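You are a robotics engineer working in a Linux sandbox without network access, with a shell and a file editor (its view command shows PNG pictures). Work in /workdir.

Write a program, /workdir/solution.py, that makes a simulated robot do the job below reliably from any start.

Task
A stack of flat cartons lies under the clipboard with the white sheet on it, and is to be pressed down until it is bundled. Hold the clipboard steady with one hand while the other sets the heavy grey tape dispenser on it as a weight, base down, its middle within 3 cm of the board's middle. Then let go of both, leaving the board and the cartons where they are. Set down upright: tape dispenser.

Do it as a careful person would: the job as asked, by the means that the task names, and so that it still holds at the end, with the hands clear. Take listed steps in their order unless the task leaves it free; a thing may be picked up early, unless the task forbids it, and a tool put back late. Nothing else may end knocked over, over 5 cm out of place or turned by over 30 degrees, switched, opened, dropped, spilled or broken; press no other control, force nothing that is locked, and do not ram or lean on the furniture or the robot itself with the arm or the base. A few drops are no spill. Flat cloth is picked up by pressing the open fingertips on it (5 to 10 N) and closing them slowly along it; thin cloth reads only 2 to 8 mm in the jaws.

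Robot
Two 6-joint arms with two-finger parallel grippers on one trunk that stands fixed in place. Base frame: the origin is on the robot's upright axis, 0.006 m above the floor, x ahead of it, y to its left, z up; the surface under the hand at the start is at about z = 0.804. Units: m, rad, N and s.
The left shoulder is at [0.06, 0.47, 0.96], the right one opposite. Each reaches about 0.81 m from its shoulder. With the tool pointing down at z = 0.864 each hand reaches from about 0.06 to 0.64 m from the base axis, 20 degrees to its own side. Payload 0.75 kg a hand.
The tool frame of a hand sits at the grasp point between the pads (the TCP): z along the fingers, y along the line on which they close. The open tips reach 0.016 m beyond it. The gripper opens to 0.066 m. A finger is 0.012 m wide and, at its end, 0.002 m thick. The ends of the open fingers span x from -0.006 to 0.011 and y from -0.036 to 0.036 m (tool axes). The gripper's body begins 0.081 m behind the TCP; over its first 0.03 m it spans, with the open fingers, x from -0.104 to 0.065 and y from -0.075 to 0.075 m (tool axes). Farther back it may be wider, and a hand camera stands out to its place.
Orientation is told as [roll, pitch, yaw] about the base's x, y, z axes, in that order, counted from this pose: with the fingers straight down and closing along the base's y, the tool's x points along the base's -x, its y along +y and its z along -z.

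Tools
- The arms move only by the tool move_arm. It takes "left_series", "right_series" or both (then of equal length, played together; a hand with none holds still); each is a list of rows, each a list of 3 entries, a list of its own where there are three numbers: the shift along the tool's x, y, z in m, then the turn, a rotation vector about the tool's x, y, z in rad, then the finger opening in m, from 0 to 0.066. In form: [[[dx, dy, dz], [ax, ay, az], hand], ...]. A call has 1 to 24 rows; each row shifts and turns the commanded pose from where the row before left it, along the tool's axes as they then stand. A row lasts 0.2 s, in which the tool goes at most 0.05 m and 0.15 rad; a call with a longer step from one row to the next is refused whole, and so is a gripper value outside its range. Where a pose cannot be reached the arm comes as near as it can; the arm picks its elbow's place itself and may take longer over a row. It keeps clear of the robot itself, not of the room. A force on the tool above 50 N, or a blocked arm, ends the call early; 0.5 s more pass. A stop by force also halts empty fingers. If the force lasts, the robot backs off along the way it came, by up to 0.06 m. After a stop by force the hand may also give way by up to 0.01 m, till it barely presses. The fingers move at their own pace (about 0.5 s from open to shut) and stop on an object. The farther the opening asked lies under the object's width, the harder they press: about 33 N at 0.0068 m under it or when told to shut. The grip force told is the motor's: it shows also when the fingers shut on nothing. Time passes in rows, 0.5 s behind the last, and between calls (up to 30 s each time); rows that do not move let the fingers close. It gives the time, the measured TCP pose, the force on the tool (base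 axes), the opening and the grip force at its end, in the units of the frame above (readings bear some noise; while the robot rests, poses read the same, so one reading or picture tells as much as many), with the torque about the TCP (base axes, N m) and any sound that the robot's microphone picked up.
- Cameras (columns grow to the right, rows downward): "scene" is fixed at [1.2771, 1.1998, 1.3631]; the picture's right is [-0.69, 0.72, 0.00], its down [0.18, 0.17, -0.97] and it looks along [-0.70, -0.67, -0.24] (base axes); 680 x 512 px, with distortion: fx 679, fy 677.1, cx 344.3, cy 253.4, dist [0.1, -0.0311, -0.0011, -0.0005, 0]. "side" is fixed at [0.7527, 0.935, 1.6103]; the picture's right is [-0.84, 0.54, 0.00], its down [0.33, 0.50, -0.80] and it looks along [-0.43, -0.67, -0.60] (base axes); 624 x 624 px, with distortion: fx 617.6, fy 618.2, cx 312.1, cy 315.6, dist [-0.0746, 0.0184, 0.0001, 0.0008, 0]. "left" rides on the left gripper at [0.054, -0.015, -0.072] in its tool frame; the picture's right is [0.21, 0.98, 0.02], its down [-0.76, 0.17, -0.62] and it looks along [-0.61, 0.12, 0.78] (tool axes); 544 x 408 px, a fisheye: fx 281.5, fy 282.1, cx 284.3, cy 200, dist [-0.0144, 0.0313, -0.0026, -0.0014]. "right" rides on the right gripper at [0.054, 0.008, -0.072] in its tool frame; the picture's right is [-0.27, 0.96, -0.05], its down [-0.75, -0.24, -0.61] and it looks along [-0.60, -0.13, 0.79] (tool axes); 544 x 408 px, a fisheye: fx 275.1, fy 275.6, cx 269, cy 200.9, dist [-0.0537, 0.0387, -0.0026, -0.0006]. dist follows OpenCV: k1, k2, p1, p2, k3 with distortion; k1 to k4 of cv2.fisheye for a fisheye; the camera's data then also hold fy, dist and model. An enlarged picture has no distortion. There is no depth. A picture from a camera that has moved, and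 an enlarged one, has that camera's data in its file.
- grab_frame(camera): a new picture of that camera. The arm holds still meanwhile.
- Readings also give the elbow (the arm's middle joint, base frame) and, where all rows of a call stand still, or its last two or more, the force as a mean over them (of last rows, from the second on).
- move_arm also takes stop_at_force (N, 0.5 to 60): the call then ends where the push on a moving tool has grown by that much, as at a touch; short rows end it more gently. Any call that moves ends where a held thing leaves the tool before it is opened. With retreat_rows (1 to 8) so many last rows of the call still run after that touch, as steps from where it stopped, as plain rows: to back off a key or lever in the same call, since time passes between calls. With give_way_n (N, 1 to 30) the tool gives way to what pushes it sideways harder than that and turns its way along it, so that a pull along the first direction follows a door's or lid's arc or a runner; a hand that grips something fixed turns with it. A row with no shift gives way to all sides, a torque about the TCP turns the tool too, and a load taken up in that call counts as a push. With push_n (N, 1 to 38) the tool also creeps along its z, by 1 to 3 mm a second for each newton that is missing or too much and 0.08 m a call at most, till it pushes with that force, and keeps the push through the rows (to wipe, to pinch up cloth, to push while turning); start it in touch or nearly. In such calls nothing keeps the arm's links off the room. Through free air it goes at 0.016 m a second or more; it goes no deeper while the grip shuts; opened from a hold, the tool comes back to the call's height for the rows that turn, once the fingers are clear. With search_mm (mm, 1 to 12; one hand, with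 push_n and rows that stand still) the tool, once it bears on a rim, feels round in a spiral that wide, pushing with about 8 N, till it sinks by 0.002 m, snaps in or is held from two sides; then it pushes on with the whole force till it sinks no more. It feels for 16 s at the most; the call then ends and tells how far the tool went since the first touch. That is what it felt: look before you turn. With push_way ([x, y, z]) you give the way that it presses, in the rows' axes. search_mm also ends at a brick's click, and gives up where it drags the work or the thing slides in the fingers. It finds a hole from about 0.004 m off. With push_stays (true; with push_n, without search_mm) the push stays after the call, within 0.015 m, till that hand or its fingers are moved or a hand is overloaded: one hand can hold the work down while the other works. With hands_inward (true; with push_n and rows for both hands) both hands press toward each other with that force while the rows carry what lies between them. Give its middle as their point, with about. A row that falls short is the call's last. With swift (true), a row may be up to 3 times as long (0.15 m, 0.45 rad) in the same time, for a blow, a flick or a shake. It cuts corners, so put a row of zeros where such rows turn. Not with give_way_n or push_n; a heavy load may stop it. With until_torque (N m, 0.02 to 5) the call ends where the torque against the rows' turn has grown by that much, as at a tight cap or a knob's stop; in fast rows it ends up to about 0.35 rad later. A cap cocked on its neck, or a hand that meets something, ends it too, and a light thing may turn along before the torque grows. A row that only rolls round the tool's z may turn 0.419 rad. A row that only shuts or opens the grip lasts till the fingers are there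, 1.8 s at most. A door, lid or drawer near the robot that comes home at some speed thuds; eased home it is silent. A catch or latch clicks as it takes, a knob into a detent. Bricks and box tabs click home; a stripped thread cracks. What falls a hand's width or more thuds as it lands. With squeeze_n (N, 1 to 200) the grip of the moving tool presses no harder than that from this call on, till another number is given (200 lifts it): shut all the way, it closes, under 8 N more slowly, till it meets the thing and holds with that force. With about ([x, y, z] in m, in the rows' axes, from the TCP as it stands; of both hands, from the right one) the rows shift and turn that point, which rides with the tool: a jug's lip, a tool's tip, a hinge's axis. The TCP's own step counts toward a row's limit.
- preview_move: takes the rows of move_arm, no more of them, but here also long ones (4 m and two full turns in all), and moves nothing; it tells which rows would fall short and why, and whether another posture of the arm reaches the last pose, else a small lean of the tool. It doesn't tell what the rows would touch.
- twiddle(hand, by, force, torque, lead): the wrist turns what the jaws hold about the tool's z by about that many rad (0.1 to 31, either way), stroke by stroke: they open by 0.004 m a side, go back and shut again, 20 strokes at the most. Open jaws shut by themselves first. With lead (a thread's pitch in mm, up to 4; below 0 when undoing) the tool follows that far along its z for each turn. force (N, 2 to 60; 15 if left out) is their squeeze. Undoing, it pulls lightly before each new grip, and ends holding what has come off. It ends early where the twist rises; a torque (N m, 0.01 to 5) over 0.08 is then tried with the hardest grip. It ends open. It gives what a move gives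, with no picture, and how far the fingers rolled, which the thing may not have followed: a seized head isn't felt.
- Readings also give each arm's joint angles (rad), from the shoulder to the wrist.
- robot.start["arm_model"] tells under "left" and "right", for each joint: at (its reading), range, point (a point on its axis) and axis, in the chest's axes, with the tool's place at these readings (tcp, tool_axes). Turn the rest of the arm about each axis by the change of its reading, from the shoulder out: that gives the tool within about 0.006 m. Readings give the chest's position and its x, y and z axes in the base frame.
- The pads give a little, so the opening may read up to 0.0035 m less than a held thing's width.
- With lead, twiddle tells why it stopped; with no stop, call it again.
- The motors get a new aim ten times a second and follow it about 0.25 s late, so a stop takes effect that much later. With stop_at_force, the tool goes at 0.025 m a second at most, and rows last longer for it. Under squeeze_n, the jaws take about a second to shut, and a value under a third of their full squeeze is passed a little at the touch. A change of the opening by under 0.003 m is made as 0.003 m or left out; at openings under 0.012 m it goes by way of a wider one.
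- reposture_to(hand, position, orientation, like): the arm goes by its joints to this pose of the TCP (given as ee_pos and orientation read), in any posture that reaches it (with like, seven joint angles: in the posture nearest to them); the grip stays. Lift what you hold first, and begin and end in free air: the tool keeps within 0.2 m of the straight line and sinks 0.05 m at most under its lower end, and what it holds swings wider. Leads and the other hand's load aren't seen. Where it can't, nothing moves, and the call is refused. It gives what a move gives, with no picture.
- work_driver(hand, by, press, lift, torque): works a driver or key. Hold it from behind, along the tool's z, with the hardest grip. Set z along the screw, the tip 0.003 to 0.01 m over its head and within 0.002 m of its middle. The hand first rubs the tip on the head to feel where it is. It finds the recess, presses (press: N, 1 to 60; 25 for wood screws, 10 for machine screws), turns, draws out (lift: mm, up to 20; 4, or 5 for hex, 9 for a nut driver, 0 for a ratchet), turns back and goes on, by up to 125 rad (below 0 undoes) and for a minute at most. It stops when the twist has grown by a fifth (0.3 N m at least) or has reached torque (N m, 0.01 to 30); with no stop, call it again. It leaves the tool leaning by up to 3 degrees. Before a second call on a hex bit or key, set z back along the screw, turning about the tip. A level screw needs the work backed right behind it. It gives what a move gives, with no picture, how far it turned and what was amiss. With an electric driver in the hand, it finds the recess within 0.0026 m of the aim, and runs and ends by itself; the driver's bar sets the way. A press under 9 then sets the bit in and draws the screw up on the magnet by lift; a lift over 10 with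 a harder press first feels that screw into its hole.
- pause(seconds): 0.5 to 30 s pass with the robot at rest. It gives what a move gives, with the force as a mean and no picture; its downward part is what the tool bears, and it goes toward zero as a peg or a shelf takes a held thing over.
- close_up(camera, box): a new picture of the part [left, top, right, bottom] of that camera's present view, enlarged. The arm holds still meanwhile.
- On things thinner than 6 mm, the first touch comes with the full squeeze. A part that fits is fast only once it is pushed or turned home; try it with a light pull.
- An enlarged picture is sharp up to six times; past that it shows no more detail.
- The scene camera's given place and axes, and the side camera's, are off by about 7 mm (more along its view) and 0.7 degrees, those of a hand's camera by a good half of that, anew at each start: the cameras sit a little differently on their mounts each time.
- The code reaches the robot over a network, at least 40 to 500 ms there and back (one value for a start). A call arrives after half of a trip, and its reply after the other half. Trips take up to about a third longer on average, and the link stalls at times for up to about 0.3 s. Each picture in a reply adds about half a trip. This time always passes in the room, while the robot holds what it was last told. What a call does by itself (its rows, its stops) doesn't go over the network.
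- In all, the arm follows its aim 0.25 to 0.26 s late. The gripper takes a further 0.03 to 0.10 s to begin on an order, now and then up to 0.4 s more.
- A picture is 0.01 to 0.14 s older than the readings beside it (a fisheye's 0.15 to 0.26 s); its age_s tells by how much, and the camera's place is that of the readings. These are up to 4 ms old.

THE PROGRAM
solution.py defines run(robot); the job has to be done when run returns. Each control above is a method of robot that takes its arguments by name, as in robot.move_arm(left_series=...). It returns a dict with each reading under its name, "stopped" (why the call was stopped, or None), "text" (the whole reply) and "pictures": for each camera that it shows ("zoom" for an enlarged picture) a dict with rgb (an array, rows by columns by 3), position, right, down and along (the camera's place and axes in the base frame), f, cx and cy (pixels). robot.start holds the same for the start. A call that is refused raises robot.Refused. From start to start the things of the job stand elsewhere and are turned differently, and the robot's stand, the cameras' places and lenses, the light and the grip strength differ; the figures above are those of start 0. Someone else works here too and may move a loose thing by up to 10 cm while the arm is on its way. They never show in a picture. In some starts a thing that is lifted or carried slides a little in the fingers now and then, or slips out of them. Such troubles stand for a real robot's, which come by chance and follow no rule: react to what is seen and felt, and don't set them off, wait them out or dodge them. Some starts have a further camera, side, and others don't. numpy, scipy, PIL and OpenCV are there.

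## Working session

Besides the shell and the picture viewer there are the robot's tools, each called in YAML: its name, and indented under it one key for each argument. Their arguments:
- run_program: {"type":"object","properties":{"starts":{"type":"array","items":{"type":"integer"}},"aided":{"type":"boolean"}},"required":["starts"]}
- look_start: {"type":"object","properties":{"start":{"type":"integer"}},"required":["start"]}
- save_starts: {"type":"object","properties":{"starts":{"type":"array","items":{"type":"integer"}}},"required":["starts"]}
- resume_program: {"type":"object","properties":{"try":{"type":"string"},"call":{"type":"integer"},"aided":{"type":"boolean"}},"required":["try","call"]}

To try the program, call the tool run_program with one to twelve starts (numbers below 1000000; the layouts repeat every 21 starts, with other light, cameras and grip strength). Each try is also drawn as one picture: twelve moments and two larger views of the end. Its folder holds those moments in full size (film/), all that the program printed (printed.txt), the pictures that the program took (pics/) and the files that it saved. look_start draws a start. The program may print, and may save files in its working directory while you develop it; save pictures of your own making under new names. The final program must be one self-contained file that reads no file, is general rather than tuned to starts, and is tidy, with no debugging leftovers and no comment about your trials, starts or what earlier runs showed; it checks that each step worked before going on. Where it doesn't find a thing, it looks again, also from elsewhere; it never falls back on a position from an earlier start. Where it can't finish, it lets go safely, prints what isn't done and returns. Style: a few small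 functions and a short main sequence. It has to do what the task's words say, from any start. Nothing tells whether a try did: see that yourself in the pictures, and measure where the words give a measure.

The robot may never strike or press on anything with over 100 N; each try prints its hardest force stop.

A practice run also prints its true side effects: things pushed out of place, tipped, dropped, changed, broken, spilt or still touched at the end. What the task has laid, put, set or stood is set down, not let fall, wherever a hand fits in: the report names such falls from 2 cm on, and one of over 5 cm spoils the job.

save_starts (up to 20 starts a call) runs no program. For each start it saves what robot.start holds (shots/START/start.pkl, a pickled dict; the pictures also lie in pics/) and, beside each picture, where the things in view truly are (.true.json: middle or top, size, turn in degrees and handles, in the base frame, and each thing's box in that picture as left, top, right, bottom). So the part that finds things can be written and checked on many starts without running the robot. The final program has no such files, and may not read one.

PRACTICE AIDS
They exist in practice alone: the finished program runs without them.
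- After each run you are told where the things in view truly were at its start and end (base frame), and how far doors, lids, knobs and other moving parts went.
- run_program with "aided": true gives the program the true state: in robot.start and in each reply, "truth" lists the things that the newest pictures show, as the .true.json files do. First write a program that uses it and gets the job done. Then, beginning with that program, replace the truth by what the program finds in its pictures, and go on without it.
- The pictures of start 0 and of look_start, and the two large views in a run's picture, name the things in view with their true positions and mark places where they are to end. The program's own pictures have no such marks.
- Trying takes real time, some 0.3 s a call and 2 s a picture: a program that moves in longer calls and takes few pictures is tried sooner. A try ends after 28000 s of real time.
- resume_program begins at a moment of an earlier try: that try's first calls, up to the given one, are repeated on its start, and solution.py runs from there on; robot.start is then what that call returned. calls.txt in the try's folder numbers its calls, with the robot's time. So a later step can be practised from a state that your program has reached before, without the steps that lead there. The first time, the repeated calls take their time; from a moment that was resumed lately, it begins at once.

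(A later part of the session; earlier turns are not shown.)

run_program:
  starts: [63,64,65,66,67,68,69,70,71,72,73]

```text
start 63: the program ran to its end; ended at 164 s after 70 calls; force stops 0; side effects: none; picture: runs/032_start63/film.png
truly, at the start (base frame, m): tape dispenser middle [0.545, 0.168, 0.843], turned -105.0 degrees; clipboard middle [0.526, -0.071, 0.911], turned 178.0 degrees; coiled handset cord middle [0.507, 0.551, 0.819]; puzzle box middle [0.526, -0.071, 0.842], turned 178.0 degrees; blue screen cloth middle [0.388, 0.405, 0.808], its own corners [[0.477, 0.488, 0.808], [0.311, 0.493, 0.807], [0.306, 0.328, 0.807], [0.47, 0.323, 0.807]], 100% lying open; stereo tuning knob middle [0.545, 1.053, 0.912], turned to 0.0 degrees (shut 0.0, open 270.0)
truly, at the end (base frame, m): tape dispenser middle [0.528, -0.069, 0.944], turned -50.0 degrees; clipboard middle [0.527, -0.072, 0.911], turned 178.0 degrees; computer mouse middle [0.541, -0.357, 0.823], turned -110.0 degrees; left mouse button middle [0.57, -0.351, 0.827], slid to -0.0 (shut 0.0, open 0.001); mouse wheel middle [0.568, -0.367, 0.828], turned to 0.0 degrees (shut 0.0, open 360.0); right mouse button middle [0.559, -0.38, 0.827], slid to -0.0 (shut 0.0, open 0.001); puzzle box middle [0.526, -0.072, 0.842], turned 178.0 degrees; keyboard esc key middle [0.189, -0.428, 0.734], slid to -0.0 (shut 0.0, open 0.004); first binder clip lever middle [0.519, -0.55, 0.829], turned to -0.0 degrees (shut 0.0, open 38.0); black dish middle [0.499, -0.561, 0.827], turned -154.0 degrees; binder clip middle [0.477, -0.566, 0.818], turned 32.0 degrees; binder clip middle [0.523, -0.555, 0.818], turned -146.0 degrees; keyboard tick key middle [0.163, -0.426, 0.732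], slid to -0.0 (shut 0.0, open 0.004); keyboard f one key middle [0.186, -0.469, 0.734], slid to -0.0 (shut 0.0, open 0.004); keyboard one key middle [0.161, -0.446, 0.732], slid to -0.0 (shut 0.0, open 0.004); keyboard tab key middle [0.142, -0.429, 0.73], slid to -0.0 (shut 0.0, open 0.004)
truly, parts that move: stereo tuning knob turns from 0 (shut) to 270 (open) degrees: 0 at the start, 0 to 0 on the way, 0 at the end; left mouse button slides from 0 (shut) to 1 (open) mm: -0 at the start, -0 to -0 on the way, -0 at the end; mouse wheel turns from 0 (shut) to 360 (open) degrees: 0 at the start, 0 to 0 on the way, 0 at the end; right mouse button slides from 0 (shut) to 1 (open) mm: -0 at the start, -0 to -0 on the way, -0 at the end; keyboard esc key slides from 0 (shut) to 4 (open) mm: -0 at the start, -0 to -0 on the way, -0 at the end; keyboard tick key slides from 0 (shut) to 4 (open) mm: -0 at the start, -0 to -0 on the way, -0 at the end; keyboard f one key slides from 0 (shut) to 4 (open) mm: -0 at the start, -0 to -0 on the way, -0 at the end; stereo source button slides from 0 (shut) to 2 (open) mm: -0 at the start, -0 to -0 on the way, -0 at the end
Starting over: the dispenser is not where it was
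Done: the dispenser stands 3 mm from the board's middle.

start 64: the program ran to its end; ended at 158 s after 63 calls; force stops 0; side effects: none; picture: runs/032_start64/film.png
truly, at the start (base frame, m): tape dispenser middle [0.531, 0.169, 0.759], turned -111.0 degrees; clipboard middle [0.477, -0.081, 0.82], turned 175.0 degrees; puzzle box middle [0.477, -0.081, 0.758], turned 175.0 degrees; blue screen cloth middle [0.374, 0.347, 0.728], its own corners [[0.456, 0.417, 0.728], [0.308, 0.428, 0.728], [0.297, 0.282, 0.728], [0.443, 0.271, 0.727]], 100% lying open; computer mouse middle [0.467, -0.341, 0.742], turned -103.0 degrees; left mouse button middle [0.492, -0.333, 0.745], slid to -0.0 (shut 0.0, open 0.001); mouse wheel middle [0.492, -0.347, 0.746], turned to 0.0 degrees (shut 0.0, open 360.0); right mouse button middle [0.486, -0.36, 0.745], slid to -0.0 (shut 0.0, open 0.001); top desk drawer middle [0.464, 0.076, 0.598], slid to 0.0 (shut 0.0, open 0.365); second binder clip lever middle [0.403, -0.456, 0.748], turned to -0.0 degrees (shut 0.0, open 38.0); binder clip middle [0.403, -0.451, 0.738], turned 1.0 degrees; black dish middle [0.422, -0.457, 0.745], turned 175.0 degrees; first binder clip lever middle [0.442, -0.458, 0.748], turned to -0.0 degrees (shut 0.0, open 38.0); binder clip middle [0.442, -0.463, 0.738], turned -177.0 degrees; telephone flash key middle [0.616, 0.387, 0.759], slid to -0.0 (shut 0.0, open 0.002)
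truly, at the end (base frame, m): tape dispenser middle [0.481, -0.082, 0.849], turned -53.0 degrees; clipboard middle [0.479, -0.082, 0.82], turned 175.0 degrees; computer mouse middle [0.467, -0.341, 0.742], turned -103.0 degrees; left mouse button middle [0.492, -0.333, 0.745], slid to -0.0 (shut 0.0, open 0.001); mouse wheel middle [0.492, -0.347, 0.746], turned to 0.0 degrees (shut 0.0, open 360.0); right mouse button middle [0.486, -0.36, 0.745], slid to -0.0 (shut 0.0, open 0.001); second binder clip lever middle [0.403, -0.456, 0.748], turned to -0.0 degrees (shut 0.0, open 38.0); puzzle box middle [0.478, -0.081, 0.758], turned 175.0 degrees; binder clip middle [0.403, -0.451, 0.738], turned 1.0 degrees; black dish middle [0.422, -0.457, 0.745], turned 175.0 degrees; first binder clip lever middle [0.442, -0.458, 0.748], turned to -0.0 degrees (shut 0.0, open 38.0); binder clip middle [0.442, -0.463, 0.738], turned -177.0 degrees; keyboard esc key middle [0.164, -0.385, 0.663], slid to -0.0 (shut 0.0, open 0.003); keyboard tick key middle [0.141, -0.382, 0.661], slid to -0.0 (shut 0.0, open 0.003); keyboard f one key middle [0.16, -0.421, 0.663], slid to -0.0 (shut 0.0, open 0.003); keyboard one key middle [0.138, -0.4, 0.661], slid to -0.0 (shut 0.0, open 0.003)
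truly, parts that move: left mouse button slides from 0 (shut) to 1 (open) mm: -0 at the start, -0 to -0 on the way, -0 at the end; mouse wheel turns from 0 (shut) to 360 (open) degrees: 0 at the start, 0 to 0 on the way, 0 at the end; right mouse button slides from 0 (shut) to 1 (open) mm: -0 at the start, -0 to -0 on the way, -0 at the end; top desk drawer slides from 0 (shut) to 365 (open) mm: 0 at the start, 0 to 0 on the way, 0 at the end; second binder clip lever turns from 0 (shut) to 38 (open) degrees: -0 at the start, -0 to -0 on the way, -0 at the end; first binder clip lever turns from 0 (shut) to 38 (open) degrees: -0 at the start, -0 to -0 on the way, -0 at the end; telephone flash key slides from 0 (shut) to 2 (open) mm: -0 at the start, -0 to -0 on the way, -0 at the end; keyboard esc key slides from 0 (shut) to 3 (open) mm: -0 at the start, -0 to -0 on the way, -0 at the end
Done: the dispenser stands 5 mm from the board's middle.

start 65: the program ran to its end; ended at 201 s after 71 calls; force stops 0; side effects: none; picture: runs/032_start65/film.png
truly, at the start (base frame, m): tape dispenser middle [0.467, 0.111, 0.728], turned -98.0 degrees; clipboard middle [0.49, -0.049, 0.786], turned 179.0 degrees; left mouse button middle [0.509, -0.282, 0.714], slid to -0.0 (shut 0.0, open 0.001); computer mouse middle [0.486, -0.291, 0.711], turned -99.0 degrees; mouse wheel middle [0.51, -0.295, 0.716], turned to 0.0 degrees (shut 0.0, open 360.0); right mouse button middle [0.505, -0.308, 0.714], slid to -0.0 (shut 0.0, open 0.001); second binder clip lever middle [0.439, -0.412, 0.717], turned to -0.0 degrees (shut 0.0, open 38.0); puzzle box middle [0.49, -0.049, 0.727], turned 179.0 degrees; first binder clip lever middle [0.477, -0.412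, 0.717], turned to -0.0 degrees (shut 0.0, open 38.0); black dish middle [0.458, -0.412, 0.715], turned 179.0 degrees; binder clip middle [0.439, -0.407, 0.707], turned 5.0 degrees; binder clip middle [0.478, -0.417, 0.707], turned -173.0 degrees; blue screen cloth middle [0.366, 0.355, 0.698], its own corners [[0.441, 0.427, 0.698], [0.299, 0.429, 0.698], [0.297, 0.289, 0.698], [0.437, 0.286, 0.697]], 100% lying open; note card box middle [0.715, -0.167, 0.757], turned -66.0 degrees; red jar lid middle [0.703, 0.096, 0.786], turned 33.0 degrees; telephone flash key middle [0.596, 0.407, 0.728], slid to -0.0 (shut 0.0, open 0.002)
truly, at the end (base frame, m): tape dispenser middle [0.492, -0.049, 0.815], turned -50.0 degrees; clipboard middle [0.491, -0.049, 0.786], turned 179.0 degrees; computer mouse middle [0.486, -0.291, 0.711], turned -99.0 degrees; left mouse button middle [0.509, -0.282, 0.714], slid to -0.0 (shut 0.0, open 0.001); mouse wheel middle [0.51, -0.295, 0.716], turned to 0.0 degrees (shut 0.0, open 360.0); right mouse button middle [0.505, -0.308, 0.714], slid to -0.0 (shut 0.0, open 0.001); second binder clip lever middle [0.439, -0.412, 0.717], turned to -0.0 degrees (shut 0.0, open 38.0); puzzle box middle [0.49, -0.05, 0.727], turned 179.0 degrees; binder clip middle [0.439, -0.407, 0.707], turned 5.0 degrees; black dish middle [0.458, -0.412, 0.715], turned 179.0 degrees; first binder clip lever middle [0.477, -0.412, 0.717], turned to -0.0 degrees (shut 0.0, open 38.0); binder clip middle [0.478, -0.417, 0.707], turned -173.0 degrees; keyboard esc key middle [0.207, -0.358, 0.635], slid to -0.0 (shut 0.0, open 0.003); keyboard tick key middle [0.184, -0.357, 0.633], slid to -0.0 (shut 0.0, open 0.003); keyboard f one key middle [0.205, -0.393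, 0.635], slid to -0.0 (shut 0.0, open 0.003); keyboard one key middle [0.183, -0.374, 0.633], slid to -0.0 (shut 0.0, open 0.003)
truly, parts that move: left mouse button slides from 0 (shut) to 1 (open) mm: -0 at the start, -0 to -0 on the way, -0 at the end; mouse wheel turns from 0 (shut) to 360 (open) degrees: 0 at the start, 0 to 0 on the way, 0 at the end; right mouse button slides from 0 (shut) to 1 (open) mm: -0 at the start, -0 to -0 on the way, -0 at the end; second binder clip lever turns from 0 (shut) to 38 (open) degrees: -0 at the start, -0 to -0 on the way, -0 at the end; first binder clip lever turns from 0 (shut) to 38 (open) degrees: -0 at the start, -0 to -0 on the way, -0 at the end; telephone flash key slides from 0 (shut) to 2 (open) mm: -0 at the start, -0 to -0 on the way, -0 at the end; keyboard esc key slides from 0 (shut) to 3 (open) mm: -0 at the start, -0 to -0 on the way, -0 at the end; keyboard tick key slides from 0 (shut) to 3 (open) mm: -0 at the start, -0 to -0 on the way, -0 at the end
Starting over: the dispenser is not where it was
Done: the dispenser stands 1 mm from the board's middle.

start 66: the program ran to its end; ended at 144 s after 61 calls; force stops 0; side effects: none; picture: runs/032_start66/film.png
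truly, at the start (base frame, m): tape dispenser middle [0.502, 0.246, 0.737], turned -83.0 degrees; clipboard middle [0.451, -0.073, 0.795], turned 178.0 degrees; puzzle box middle [0.451, -0.073, 0.736], turned 178.0 degrees; blue screen cloth middle [0.332, 0.339, 0.707], its own corners [[0.409, 0.41, 0.707], [0.265, 0.414, 0.706], [0.261, 0.272, 0.706], [0.402, 0.268, 0.706]], 100% lying open; left mouse button middle [0.451, -0.307, 0.723], slid to -0.0 (shut 0.0, open 0.001)
truly, at the end (base frame, m): tape dispenser middle [0.453, -0.071, 0.824], turned -55.0 degrees; clipboard middle [0.451, -0.073, 0.795], turned 178.0 degrees; computer mouse middle [0.43, -0.322, 0.72], turned -86.0 degrees; left mouse button middle [0.451, -0.307, 0.723], slid to -0.0 (shut 0.0, open 0.001); mouse wheel middle [0.455, -0.321, 0.724], turned to 0.0 degrees (shut 0.0, open 360.0); right mouse button middle [0.453, -0.334, 0.723], slid to -0.0 (shut 0.0, open 0.001); second binder clip lever middle [0.394, -0.44, 0.725], turned to -0.0 degrees (shut 0.0, open 38.0); binder clip middle [0.393, -0.435, 0.716], turned 4.0 degrees; black dish middle [0.412, -0.44, 0.723], turned 178.0 degrees; first binder clip lever middle [0.432, -0.44, 0.725], turned to -0.0 degrees (shut 0.0, open 38.0); puzzle box middle [0.451, -0.073, 0.736], turned 178.0 degrees; binder clip middle [0.432, -0.445, 0.716], turned -174.0 degrees; keyboard esc key middle [0.159, -0.381, 0.643], slid to -0.0 (shut 0.0, open 0.003); keyboard tick key middle [0.136, -0.379, 0.641], slid to -0.0 (shut 0.0, open 0.003); keyboard f one key middle [0.157, -0.416, 0.643], slid to -0.0 (shut 0.0, open 0.003); keyboard one key middle [0.135, -0.397, 0.641], slid to -0.0 (shut 0.0, open 0.003)
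truly, parts that move: left mouse button slides from 0 (shut) to 1 (open) mm: -0 at the start, -0 to -0 on the way, -0 at the end; mouse wheel turns from 0 (shut) to 360 (open) degrees: 0 at the start, 0 to 0 on the way, 0 at the end; right mouse button slides from 0 (shut) to 1 (open) mm: -0 at the start, -0 to -0 on the way, -0 at the end; second binder clip lever turns from 0 (shut) to 38 (open) degrees: -0 at the start, -0 to -0 on the way, -0 at the end; first binder clip lever turns from 0 (shut) to 38 (open) degrees: -0 at the start, -0 to -0 on the way, -0 at the end; keyboard esc key slides from 0 (shut) to 3 (open) mm: -0 at the start, -0 to -0 on the way, -0 at the end; keyboard tick key slides from 0 (shut) to 3 (open) mm: -0 at the start, -0 to -0 on the way, -0 at the end; keyboard f one key slides from 0 (shut) to 3 (open) mm: -0 at the start, -0 to -0 on the way, -0 at the end
Done: the dispenser stands 1 mm from the board's middle.

start 67: the program ran to its end; ended at 148 s after 60 calls; force stops 0; side effects: none; picture: runs/032_start67/film.png
truly, at the start (base frame, m): tape dispenser middle [0.518, 0.33, 0.736], turned -85.0 degrees; clipboard middle [0.496, -0.031, 0.796], turned -179.0 degrees; puzzle box middle [0.496, -0.031, 0.735], turned -179.0 degrees; telephone flash key middle [0.59, 0.44, 0.736], slid to -0.0 (shut 0.0, open 0.002); telephone redial key middle [0.59, 0.47, 0.736], slid to -0.0 (shut 0.0, open 0.002); telephone hash key middle [0.616, 0.436, 0.736], slid to -0.0 (shut 0.0, open 0.002); blue screen cloth middle [0.356, 0.379, 0.706], its own corners [[0.43, 0.455, 0.706], [0.285, 0.453, 0.705], [0.287, 0.309, 0.705], [0.431, 0.311, 0.705]], 100% lying open; telephone number zero key middle [0.616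, 0.455, 0.736], slid to -0.0 (shut 0.0, open 0.002); telephone number nine key middle [0.635, 0.436, 0.736], slid to -0.0 (shut 0.0, open 0.002); telephone star key middle [0.616, 0.475, 0.736], slid to -0.0 (shut 0.0, open 0.002); coiled handset cord middle [0.454, 0.511, 0.715]; telephone number eight key middle [0.635, 0.455, 0.736], slid to -0.0 (shut 0.0, open 0.002); telephone number six key middle [0.654, 0.436, 0.736], slid to -0.0 (shut 0.0, open 0.002); telephone number seven key middle [0.635, 0.475, 0.736], slid to -0.0 (shut 0.0, open 0.002); telephone number five key middle [0.654, 0.456, 0.736], slid to -0.0 (shut 0.0, open 0.002); telephone number three key middle [0.673, 0.436, 0.736], slid to -0.0 (shut 0.0, open 0.002)
truly, at the end (base frame, m): tape dispenser middle [0.502, -0.035, 0.825], turned -49.0 degrees; clipboard middle [0.497, -0.032, 0.796], turned -180.0 degrees; computer mouse middle [0.487, -0.285, 0.719], turned -83.0 degrees; left mouse button middle [0.507, -0.269, 0.722], slid to -0.0 (shut 0.0, open 0.001); mouse wheel middle [0.512, -0.282, 0.724], turned to 0.0 degrees (shut 0.0, open 360.0); right mouse button middle [0.511, -0.296, 0.722], slid to -0.0 (shut 0.0, open 0.001); puzzle box middle [0.496, -0.032, 0.735], turned -180.0 degrees; second binder clip lever middle [0.456, -0.406, 0.725], turned to -0.0 degrees (shut 0.0, open 38.0); binder clip middle [0.455, -0.4, 0.715], turned 7.0 degrees; black dish middle [0.475, -0.405, 0.723], turned -179.0 degrees; first binder clip lever middle [0.494, -0.404, 0.725], turned to -0.0 degrees (shut 0.0, open 38.0); binder clip middle [0.495, -0.409, 0.715], turned -171.0 degrees; keyboard esc key middle [0.216, -0.357, 0.641], slid to -0.0 (shut 0.0, open 0.003); keyboard tick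 key middle [0.192, -0.357, 0.639], slid to -0.0 (shut 0.0, open 0.003); keyboard f one key middle [0.214, -0.393, 0.641], slid to -0.0 (shut 0.0, open 0.003); keyboard one key middle [0.192, -0.375, 0.639], slid to -0.0 (shut 0.0, open 0.003)
truly, parts that move: telephone flash key slides from 0 (shut) to 2 (open) mm: -0 at the start, -0 to -0 on the way, -0 at the end; telephone redial key slides from 0 (shut) to 2 (open) mm: -0 at the start, -0 to -0 on the way, -0 at the end; telephone hash key slides from 0 (shut) to 2 (open) mm: -0 at the start, -0 to -0 on the way, -0 at the end; telephone number zero key slides from 0 (shut) to 2 (open) mm: -0 at the start, -0 to -0 on the way, -0 at the end; telephone number nine key slides from 0 (shut) to 2 (open) mm: -0 at the start, -0 to -0 on the way, -0 at the end; telephone star key slides from 0 (shut) to 2 (open) mm: -0 at the start, -0 to -0 on the way, -0 at the end; telephone number eight key slides from 0 (shut) to 2 (open) mm: -0 at the start, -0 to -0 on the way, -0 at the end; telephone number six key slides from 0 (shut) to 2 (open) mm: -0 at the start, -0 to -0 on the way, -0 at the end
Done: the dispenser stands 6 mm from the board's middle.

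start 68: the program ran to its end; ended at 149 s after 65 calls; force stops 0; side effects: none; picture: runs/032_start68/film.png
truly, at the start (base frame, m): tape dispenser middle [0.421, 0.156, 0.747], turned -105.0 degrees; clipboard middle [0.516, -0.088, 0.806], turned 175.0 degrees; puzzle box middle [0.516, -0.088, 0.746], turned 175.0 degrees; left mouse button middle [0.503, -0.326, 0.732], slid to -0.0 (shut 0.0, open 0.001); computer mouse middle [0.481, -0.34, 0.729], turned -89.0 degrees; mouse wheel middle [0.506, -0.34, 0.734], turned to 0.0 degrees (shut 0.0, open 360.0); right mouse button middle [0.503, -0.353, 0.733], slid to -0.0 (shut 0.0, open 0.001); second binder clip lever middle [0.437, -0.457, 0.735], turned to -0.0 degrees (shut 0.0, open 38.0); binder clip middle [0.437, -0.452, 0.725], turned 1.0 degrees; black dish middle [0.456, -0.458, 0.733], turned 175.0 degrees; first binder clip lever middle [0.476, -0.46, 0.735], turned to -0.0 degrees (shut 0.0, open 38.0); binder clip middle [0.476, -0.465, 0.725], turned -177.0 degrees; keyboard esc key middle [0.203, -0.384, 0.651], slid to -0.0 (shut 0.0, open 0.003); keyboard tick key middle [0.179, -0.381, 0.649], slid to -0.0 (shut 0.0, open 0.003)
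truly, at the end (base frame, m): tape dispenser middle [0.516, -0.09, 0.836], turned -50.0 degrees; clipboard middle [0.517, -0.088, 0.806], turned 174.0 degrees; computer mouse middle [0.481, -0.34, 0.729], turned -89.0 degrees; left mouse button middle [0.503, -0.326, 0.732], slid to -0.0 (shut 0.0, open 0.001); mouse wheel middle [0.506, -0.34, 0.734], turned to 0.0 degrees (shut 0.0, open 360.0); right mouse button middle [0.503, -0.353, 0.733], slid to -0.0 (shut 0.0, open 0.001); puzzle box middle [0.516, -0.088, 0.746], turned 175.0 degrees; second binder clip lever middle [0.437, -0.457, 0.735], turned to -0.0 degrees (shut 0.0, open 38.0); binder clip middle [0.437, -0.452, 0.725], turned 1.0 degrees; black dish middle [0.456, -0.458, 0.733], turned 175.0 degrees; first binder clip lever middle [0.476, -0.46, 0.735], turned to -0.0 degrees (shut 0.0, open 38.0); binder clip middle [0.476, -0.465, 0.725], turned -177.0 degrees; keyboard esc key middle [0.203, -0.384, 0.651], slid to -0.0 (shut 0.0, open 0.003); keyboard tick key middle [0.179, -0.381, 0.649], slid to -0.0 (shut 0.0, open 0.003); keyboard f one key middle [0.198, -0.42, 0.651], slid to -0.0 (shut 0.0, open 0.003); keyboard one key middle [0.177, -0.399, 0.649], slid to -0.0 (shut 0.0, open 0.003)
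truly, parts that move: left mouse button slides from 0 (shut) to 1 (open) mm: -0 at the start, -0 to -0 on the way, -0 at the end; mouse wheel turns from 0 (shut) to 360 (open) degrees: 0 at the start, 0 to 0 on the way, 0 at the end; right mouse button slides from 0 (shut) to 1 (open) mm: -0 at the start, -0 to -0 on the way, -0 at the end; second binder clip lever turns from 0 (shut) to 38 (open) degrees: -0 at the start, -0 to -0 on the way, -0 at the end; first binder clip lever turns from 0 (shut) to 38 (open) degrees: -0 at the start, -0 to -0 on the way, -0 at the end; keyboard esc key slides from 0 (shut) to 3 (open) mm: -0 at the start, -0 to -0 on the way, -0 at the end; keyboard tick key slides from 0 (shut) to 3 (open) mm: -0 at the start, -0 to -0 on the way, -0 at the end; keyboard f one key slides from 0 (shut) to 3 (open) mm: -0 at the start, -0 to -0 on the way, -0 at the end
Done: the dispenser stands 2 mm from the board's middle.

start 69: the program ran to its end; ended at 154 s after 66 calls; force stops 0; side effects: none; picture: runs/032_start69/film.png
truly, at the start (base frame, m): tape dispenser middle [0.591, 0.304, 0.741], turned -91.0 degrees; clipboard middle [0.524, 0.043, 0.801], turned -177.0 degrees; puzzle box middle [0.524, 0.043, 0.74], turned -177.0 degrees; computer mouse middle [0.527, -0.211, 0.724], turned -81.0 degrees; left mouse button middle [0.547, -0.194, 0.727], slid to -0.0 (shut 0.0, open 0.001); mouse wheel middle [0.552, -0.207, 0.728], turned to 0.0 degrees (shut 0.0, open 360.0); right mouse button middle [0.551, -0.222, 0.727], slid to -0.0 (shut 0.0, open 0.001); binder clip middle [0.5, -0.329, 0.719], turned 9.0 degrees; black dish middle [0.52, -0.333, 0.727], turned -177.0 degrees; blue screen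 cloth middle [0.365, 0.449, 0.71], its own corners [[0.435, 0.529, 0.71], [0.289, 0.519, 0.709], [0.298, 0.375, 0.71], [0.443, 0.384, 0.709]], 100% lying open; first binder clip lever middle [0.54, -0.331, 0.729], turned to -0.0 degrees (shut 0.0, open 38.0); keyboard esc key middle [0.258, -0.297, 0.645], slid to -0.0 (shut 0.0, open 0.003); keyboard tick key middle [0.234, -0.297, 0.643], slid to -0.0 (shut 0.0, open 0.003); binder clip middle [0.541, -0.336, 0.719], turned -169.0 degrees; keyboard tab key middle [0.216, -0.302, 0.642], slid to -0.0 (shut 0.0, open 0.003); keyboard one key middle [0.235, -0.315, 0.643], slid to -0.0 (shut 0.0, open 0.003)
truly, at the end (base frame, m): tape dispenser middle [0.524, 0.039, 0.83], turned -43.0 degrees; clipboard middle [0.526, 0.043, 0.801], turned -177.0 degrees; computer mouse middle [0.527, -0.211, 0.724], turned -81.0 degrees; left mouse button middle [0.547, -0.194, 0.727], slid to -0.0 (shut 0.0, open 0.001); mouse wheel middle [0.552, -0.207, 0.728], turned to 0.0 degrees (shut 0.0, open 360.0); right mouse button middle [0.551, -0.222, 0.727], slid to -0.0 (shut 0.0, open 0.001); puzzle box middle [0.524, 0.043, 0.74], turned -177.0 degrees; second binder clip lever middle [0.501, -0.334, 0.729], turned to -0.0 degrees (shut 0.0, open 38.0); binder clip middle [0.5, -0.329, 0.719], turned 9.0 degrees; black dish middle [0.52, -0.333, 0.727], turned -177.0 degrees; first binder clip lever middle [0.54, -0.331, 0.729], turned to -0.0 degrees (shut 0.0, open 38.0); binder clip middle [0.541, -0.336, 0.719], turned -169.0 degrees; keyboard esc key middle [0.258, -0.297, 0.645], slid to -0.0 (shut 0.0, open 0.003); keyboard tick key middle [0.234, -0.297, 0.643], slid to -0.0 (shut 0.0, open 0.003); keyboard f one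 key middle [0.258, -0.333, 0.645], slid to -0.0 (shut 0.0, open 0.003); red jar lid middle [0.738, -0.207, 0.8], turned 148.0 degrees
truly, parts that move: left mouse button slides from 0 (shut) to 1 (open) mm: -0 at the start, -0 to -0 on the way, -0 at the end; mouse wheel turns from 0 (shut) to 360 (open) degrees: 0 at the start, 0 to 0 on the way, 0 at the end; right mouse button slides from 0 (shut) to 1 (open) mm: -0 at the start, -0 to -0 on the way, -0 at the end; first binder clip lever turns from 0 (shut) to 38 (open) degrees: -0 at the start, -0 to -0 on the way, -0 at the end; keyboard esc key slides from 0 (shut) to 3 (open) mm: -0 at the start, -0 to -0 on the way, -0 at the end; keyboard tick key slides from 0 (shut) to 3 (open) mm: -0 at the start, -0 to -0 on the way, -0 at the end; keyboard tab key slides from 0 (shut) to 3 (open) mm: -0 at the start, -0 to -0 on the way, -0 at the end; keyboard one key slides from 0 (shut) to 3 (open) mm: -0 at the start, -0 to -0 on the way, -0 at the end
Done: the dispenser stands 5 mm from the board's middle.

start 70: the program ran to its end; ended at 138 s after 60 calls; force stops 0; side effects: none; picture: runs/032_start70/film.png
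truly, at the start (base frame, m): tape dispenser middle [0.456, 0.188, 0.746], turned -94.0 degrees; clipboard middle [0.508, -0.08, 0.806], turned 176.0 degrees; blue screen cloth middle [0.398, 0.345, 0.714], its own corners [[0.478, 0.416, 0.715], [0.331, 0.425, 0.714], [0.322, 0.279, 0.714], [0.468, 0.271, 0.714]], 100% lying open; puzzle box middle [0.508, -0.08, 0.745], turned 176.0 degrees; telephone flash key middle [0.639, 0.389, 0.745], slid to -0.0 (shut 0.0, open 0.002); coiled handset cord middle [0.507, 0.471, 0.724]; telephone hash key middle [0.665, 0.383, 0.745], slid to -0.0 (shut 0.0, open 0.002); telephone redial key middle [0.641, 0.42, 0.745], slid to -0.0 (shut 0.0, open 0.002); top desk drawer middle [0.492, 0.076, 0.584], slid to 0.0 (shut 0.0, open 0.364); telephone number zero key middle [0.666, 0.403, 0.745], slid to -0.0 (shut 0.0, open 0.002); telephone number nine key middle [0.684, 0.382, 0.745], slid to -0.0 (shut 0.0, open 0.002)
truly, at the end (base frame, m): tape dispenser middle [0.51, -0.084, 0.835], turned -51.0 degrees; clipboard middle [0.508, -0.08, 0.806], turned 176.0 degrees; computer mouse middle [0.48, -0.336, 0.728], turned -88.0 degrees; left mouse button middle [0.502, -0.321, 0.731], slid to -0.0 (shut 0.0, open 0.001); mouse wheel middle [0.506, -0.335, 0.733], turned to 0.0 degrees (shut 0.0, open 360.0); right mouse button middle [0.503, -0.349, 0.731], slid to -0.0 (shut 0.0, open 0.001); puzzle box middle [0.508, -0.08, 0.745], turned 176.0 degrees; second binder clip lever middle [0.44, -0.455, 0.734], turned to -0.0 degrees (shut 0.0, open 38.0); black dish middle [0.459, -0.456, 0.732], turned 176.0 degrees; first binder clip lever middle [0.479, -0.457, 0.734], turned to -0.0 degrees (shut 0.0, open 38.0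); binder clip middle [0.479, -0.462, 0.724], turned -176.0 degrees; keyboard esc key middle [0.201, -0.389, 0.649], slid to -0.0 (shut 0.0, open 0.003); keyboard tick key middle [0.177, -0.386, 0.647], slid to -0.0 (shut 0.0, open 0.003); keyboard f one key middle [0.197, -0.425, 0.649], slid to -0.0 (shut 0.0, open 0.003); keyboard one key middle [0.175, -0.404, 0.647], slid to -0.0 (shut 0.0, open 0.003); keyboard tab key middle [0.158, -0.389, 0.646], slid to -0.0 (shut 0.0, open 0.003)
truly, parts that move: telephone flash key slides from 0 (shut) to 2 (open) mm: -0 at the start, -0 to -0 on the way, -0 at the end; telephone hash key slides from 0 (shut) to 2 (open) mm: -0 at the start, -0 to -0 on the way, -0 at the end; telephone redial key slides from 0 (shut) to 2 (open) mm: -0 at the start, -0 to -0 on the way, -0 at the end; top desk drawer slides from 0 (shut) to 364 (open) mm: 0 at the start, 0 to 0 on the way, 0 at the end; telephone number zero key slides from 0 (shut) to 2 (open) mm: -0 at the start, -0 to -0 on the way, -0 at the end; telephone number nine key slides from 0 (shut) to 2 (open) mm: -0 at the start, -0 to -0 on the way, -0 at the end; left mouse button slides from 0 (shut) to 1 (open) mm: -0 at the start, -0 to -0 on the way, -0 at the end; mouse wheel turns from 0 (shut) to 360 (open) degrees: 0 at the start, 0 to 0 on the way, 0 at the end
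Done: the dispenser stands 4 mm from the board's middle.

start 71: the program ran to its end; ended at 165 s after 70 calls; force stops 0; side effects: none; picture: runs/032_start71/film.png
truly, at the start (base frame, m): tape dispenser middle [0.473, 0.126, 0.735], turned -106.0 degrees; clipboard middle [0.512, -0.108, 0.794], turned 174.0 degrees; puzzle box middle [0.512, -0.108, 0.734], turned 174.0 degrees; blue screen cloth middle [0.422, 0.31, 0.705], its own corners [[0.503, 0.375, 0.705], [0.36, 0.39, 0.705], [0.346, 0.248, 0.705], [0.487, 0.234, 0.704]], 100% lying open; left mouse button middle [0.496, -0.341, 0.721], slid to -0.0 (shut 0.0, open 0.001); computer mouse middle [0.475, -0.355, 0.718], turned -90.0 degrees; mouse wheel middle [0.5, -0.355, 0.723], turned to 0.0 degrees (shut 0.0, open 360.0); right mouse button middle [0.497, -0.369, 0.722], slid to -0.0 (shut 0.0, open 0.001); coiled handset cord middle [0.533, 0.428, 0.715]; second binder clip lever middle [0.43, -0.47, 0.724], turned to -0.0 degrees (shut 0.0, open 38.0); telephone flash key middle [0.658, 0.343, 0.735], slid to -0.0 (shut 0.0, open 0.002); binder clip middle [0.43, -0.464, 0.715], turned 0.0 degrees; black dish middle [0.449, -0.471, 0.722], turned 174.0 degrees; first binder clip lever middle [0.468, -0.473, 0.724], turned to -0.0 degrees (shut 0.0, open 38.0); telephone hash key middle [0.683, 0.336, 0.735], slid to -0.0 (shut 0.0, open 0.002); telephone redial key middle [0.661, 0.372, 0.735], slid to -0.0 (shut 0.0, open 0.002)
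truly, at the end (base frame, m): tape dispenser middle [0.515, -0.108, 0.823], turned -52.0 degrees; clipboard middle [0.513, -0.108, 0.794], turned 174.0 degrees; computer mouse middle [0.475, -0.355, 0.718], turned -90.0 degrees; left mouse button middle [0.496, -0.341, 0.721], slid to -0.0 (shut 0.0, open 0.001); right mouse button middle [0.497, -0.369, 0.722], slid to -0.0 (shut 0.0, open 0.001); puzzle box middle [0.512, -0.108, 0.734], turned 174.0 degrees; second binder clip lever middle [0.43, -0.47, 0.724], turned to -0.0 degrees (shut 0.0, open 38.0); black dish middle [0.449, -0.471, 0.722], turned 174.0 degrees; first binder clip lever middle [0.468, -0.473, 0.724], turned to -0.0 degrees (shut 0.0, open 38.0); binder clip middle [0.469, -0.478, 0.715], turned -178.0 degrees; keyboard esc key middle [0.201, -0.395, 0.641], slid to -0.0 (shut 0.0, open 0.003); keyboard tick key middle [0.178, -0.392, 0.64], slid to -0.0 (shut 0.0, open 0.003); keyboard f one key middle [0.196, -0.43, 0.641], slid to -0.0 (shut 0.0, open 0.003); keyboard one key middle [0.176, -0.409, 0.64], slid to -0.0 (shut 0.0, open 0.003); keyboard tab key middle [0.16, -0.394, 0.639], slid to -0.0 (shut 0.0, open 0.003); keyboard f two key middle [0.193, -0.448, 0.641], slid to -0.0 (shut 0.0, open 0.003)
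truly, parts that move: left mouse button slides from 0 (shut) to 1 (open) mm: -0 at the start, -0 to -0 on the way, -0 at the end; mouse wheel turns from 0 (shut) to 360 (open) degrees: 0 at the start, 0 to 0 on the way, 0 at the end; right mouse button slides from 0 (shut) to 1 (open) mm: -0 at the start, -0 to -0 on the way, -0 at the end; second binder clip lever turns from 0 (shut) to 38 (open) degrees: -0 at the start, -0 to -0 on the way, -0 at the end; telephone flash key slides from 0 (shut) to 2 (open) mm: -0 at the start, -0 to -0 on the way, -0 at the end; first binder clip lever turns from 0 (shut) to 38 (open) degrees: -0 at the start, -0 to -0 on the way, -0 at the end; telephone hash key slides from 0 (shut) to 2 (open) mm: -0 at the start, -0 to -0 on the way, -0 at the end; telephone redial key slides from 0 (shut) to 2 (open) mm: -0 at the start, -0 to -0 on the way, -0 at the end
Starting over: the dispenser is not where it was
Done: the dispenser stands 1 mm from the board's middle.

start 72: the program ran to its end; ended at 138 s after 60 calls; force stops 0; side effects: none; picture: runs/032_start72/film.png
truly, at the start (base frame, m): tape dispenser middle [0.372, 0.166, 0.748], turned -102.0 degrees; clipboard middle [0.488, -0.103, 0.807], turned 173.0 degrees; puzzle box middle [0.488, -0.103, 0.747], turned 173.0 degrees; left mouse button middle [0.469, -0.339, 0.734], slid to -0.0 (shut 0.0, open 0.001); computer mouse middle [0.447, -0.353, 0.731], turned -91.0 degrees; mouse wheel middle [0.472, -0.353, 0.735], turned to 0.0 degrees (shut 0.0, open 360.0); right mouse button middle [0.468, -0.367, 0.734], slid to -0.0 (shut 0.0, open 0.001); red jar lid middle [0.531, -0.416, 0.807], turned -158.0 degrees; white jar middle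 [0.531, -0.416, 0.764], turned -158.0 degrees; second binder clip lever middle [0.4, -0.468, 0.736], turned to -0.0 degrees (shut 0.0, open 38.0); binder clip middle [0.4, -0.463, 0.727], turned -1.0 degrees; black dish middle [0.419, -0.47, 0.734], turned 173.0 degrees; first binder clip lever middle [0.438, -0.472, 0.736], turned to -0.0 degrees (shut 0.0, open 38.0); blue screen cloth middle [0.402, 0.322, 0.717], its own corners [[0.485, 0.388, 0.717], [0.341, 0.404, 0.717], [0.324, 0.261, 0.717], [0.467, 0.245, 0.716]], 100% lying open
truly, at the end (base frame, m): tape dispenser middle [0.489, -0.105, 0.836], turned -53.0 degrees; clipboard middle [0.488, -0.103, 0.807], turned 173.0 degrees; computer mouse middle [0.447, -0.353, 0.731], turned -91.0 degrees; left mouse button middle [0.469, -0.339, 0.734], slid to -0.0 (shut 0.0, open 0.001); red jar lid middle [0.531, -0.416, 0.807], turned -158.0 degrees; second binder clip lever middle [0.4, -0.468, 0.736], turned to -0.0 degrees (shut 0.0, open 38.0); puzzle box middle [0.488, -0.103, 0.747], turned 173.0 degrees; binder clip middle [0.4, -0.463, 0.727], turned -1.0 degrees; black dish middle [0.419, -0.47, 0.734], turned 173.0 degrees; white jar middle [0.531, -0.416, 0.764], turned -158.0 degrees; first binder clip lever middle [0.438, -0.472, 0.736], turned to -0.0 degrees (shut 0.0, open 38.0); keyboard esc key middle [0.168, -0.39, 0.652], slid to -0.0 (shut 0.0, open 0.003); keyboard tick key middle [0.145, -0.386, 0.651], slid to -0.0 (shut 0.0, open 0.003); keyboard f one key middle [0.163, -0.425, 0.652], slid to -0.0 (shut 0.0, open 0.003); keyboard one key middle [0.142, -0.404, 0.651], slid to -0.0 (shut 0.0, open 0.003); keyboard tab key middle [0.127, -0.387, 0.65], slid to -0.0 (shut 0.0,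 open 0.003)
truly, parts that move: left mouse button slides from 0 (shut) to 1 (open) mm: -0 at the start, -0 to -0 on the way, -0 at the end; mouse wheel turns from 0 (shut) to 360 (open) degrees: 0 at the start, 0 to 0 on the way, 0 at the end; right mouse button slides from 0 (shut) to 1 (open) mm: -0 at the start, -0 to -0 on the way, -0 at the end; second binder clip lever turns from 0 (shut) to 38 (open) degrees: -0 at the start, -0 to -0 on the way, -0 at the end; first binder clip lever turns from 0 (shut) to 38 (open) degrees: -0 at the start, -0 to -0 on the way, -0 at the end; keyboard esc key slides from 0 (shut) to 3 (open) mm: -0 at the start, -0 to -0 on the way, -0 at the end; keyboard tick key slides from 0 (shut) to 3 (open) mm: -0 at the start, -0 to -0 on the way, -0 at the end; keyboard f one key slides from 0 (shut) to 3 (open) mm: -0 at the start, -0 to -0 on the way, -0 at the end
Done: the dispenser stands 3 mm from the board's middle.

start 73: the program ran to its end; ended at 132 s after 61 calls; force stops 0; side effects: none; picture: runs/032_start73/film.png
truly, at the start (base frame, m): tape dispenser middle [0.375, 0.253, 0.722], turned -86.0 degrees; clipboard middle [0.487, 0.004, 0.781], turned -176.0 degrees; puzzle box middle [0.487, 0.004, 0.721], turned -176.0 degrees; blue screen cloth middle [0.325, 0.399, 0.692], its own corners [[0.392, 0.478, 0.692], [0.25, 0.466, 0.692], [0.261, 0.325, 0.692], [0.402, 0.336, 0.691]], 100% lying open; telephone flash key middle [0.55, 0.473, 0.722], slid to -0.0 (shut 0.0, open 0.002); telephone hash key middle [0.577, 0.47, 0.722], slid to -0.0 (shut 0.0, open 0.002); left mouse button middle [0.513, -0.228, 0.708], slid to -0.0 (shut 0.0, open 0.001); coiled handset cord middle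 [0.413, 0.534, 0.702]; telephone redial key middle [0.548, 0.502, 0.722], slid to -0.0 (shut 0.0, open 0.002); computer mouse middle [0.494, -0.245, 0.705], turned -80.0 degrees; telephone number zero key middle [0.575, 0.489, 0.722], slid to -0.0 (shut 0.0, open 0.002); mouse wheel middle [0.518, -0.241, 0.71], turned to 0.0 degrees (shut 0.0, open 360.0); telephone number nine key middle [0.595, 0.472, 0.722], slid to -0.0 (shut 0.0, open 0.002); right mouse button middle [0.518, -0.255, 0.709], slid to -0.0 (shut 0.0, open 0.001); telephone star key middle [0.574, 0.508, 0.722], slid to -0.0 (shut 0.0, open 0.002); telephone number eight key middle [0.594, 0.491, 0.722], slid to -0.0 (shut 0.0, open 0.002)
truly, at the end (base frame, m): tape dispenser middle [0.49, 0.003, 0.81], turned -47.0 degrees; clipboard middle [0.487, 0.004, 0.781], turned -176.0 degrees; computer mouse middle [0.494, -0.245, 0.705], turned -80.0 degrees; left mouse button middle [0.513, -0.228, 0.708], slid to -0.0 (shut 0.0, open 0.001); mouse wheel middle [0.518, -0.241, 0.71], turned to 0.0 degrees (shut 0.0, open 360.0); right mouse button middle [0.518, -0.255, 0.709], slid to -0.0 (shut 0.0, open 0.001); puzzle box middle [0.487, 0.004, 0.721], turned -176.0 degrees; second binder clip lever middle [0.471, -0.366, 0.711], turned to -0.0 degrees (shut 0.0, open 38.0); binder clip middle [0.47, -0.361, 0.701], turned 10.0 degrees; black dish middle [0.489, -0.364, 0.709], turned -176.0 degrees; first binder clip lever middle [0.509, -0.362, 0.711], turned to -0.0 degrees (shut 0.0, open 38.0); binder clip middle [0.51, -0.367, 0.701], turned -168.0 degrees; keyboard esc key middle [0.232, -0.333, 0.629], slid to -0.0 (shut 0.0, open 0.003); keyboard tick key middle [0.209, -0.334, 0.627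], slid to -0.0 (shut 0.0, open 0.003); keyboard f one key middle [0.233, -0.369, 0.629], slid to -0.0 (shut 0.0, open 0.003); keyboard one key middle [0.209, -0.352, 0.627], slid to -0.0 (shut 0.0, open 0.003)
truly, parts that move: telephone flash key slides from 0 (shut) to 2 (open) mm: -0 at the start, -0 to -0 on the way, -0 at the end; telephone hash key slides from 0 (shut) to 2 (open) mm: -0 at the start, -0 to -0 on the way, -0 at the end; left mouse button slides from 0 (shut) to 1 (open) mm: -0 at the start, -0 to -0 on the way, -0 at the end; telephone redial key slides from 0 (shut) to 2 (open) mm: -0 at the start, -0 to -0 on the way, -0 at the end; telephone number zero key slides from 0 (shut) to 2 (open) mm: -0 at the start, -0 to -0 on the way, -0 at the end; mouse wheel turns from 0 (shut) to 360 (open) degrees: 0 at the start, 0 to 0 on the way, 0 at the end; telephone number nine key slides from 0 (shut) to 2 (open) mm: -0 at the start, -0 to -0 on the way, -0 at the end; right mouse button slides from 0 (shut) to 1 (open) mm: -0 at the start, -0 to -0 on the way, -0 at the end
Done: the dispenser stands 3 mm from the board's middle.
```

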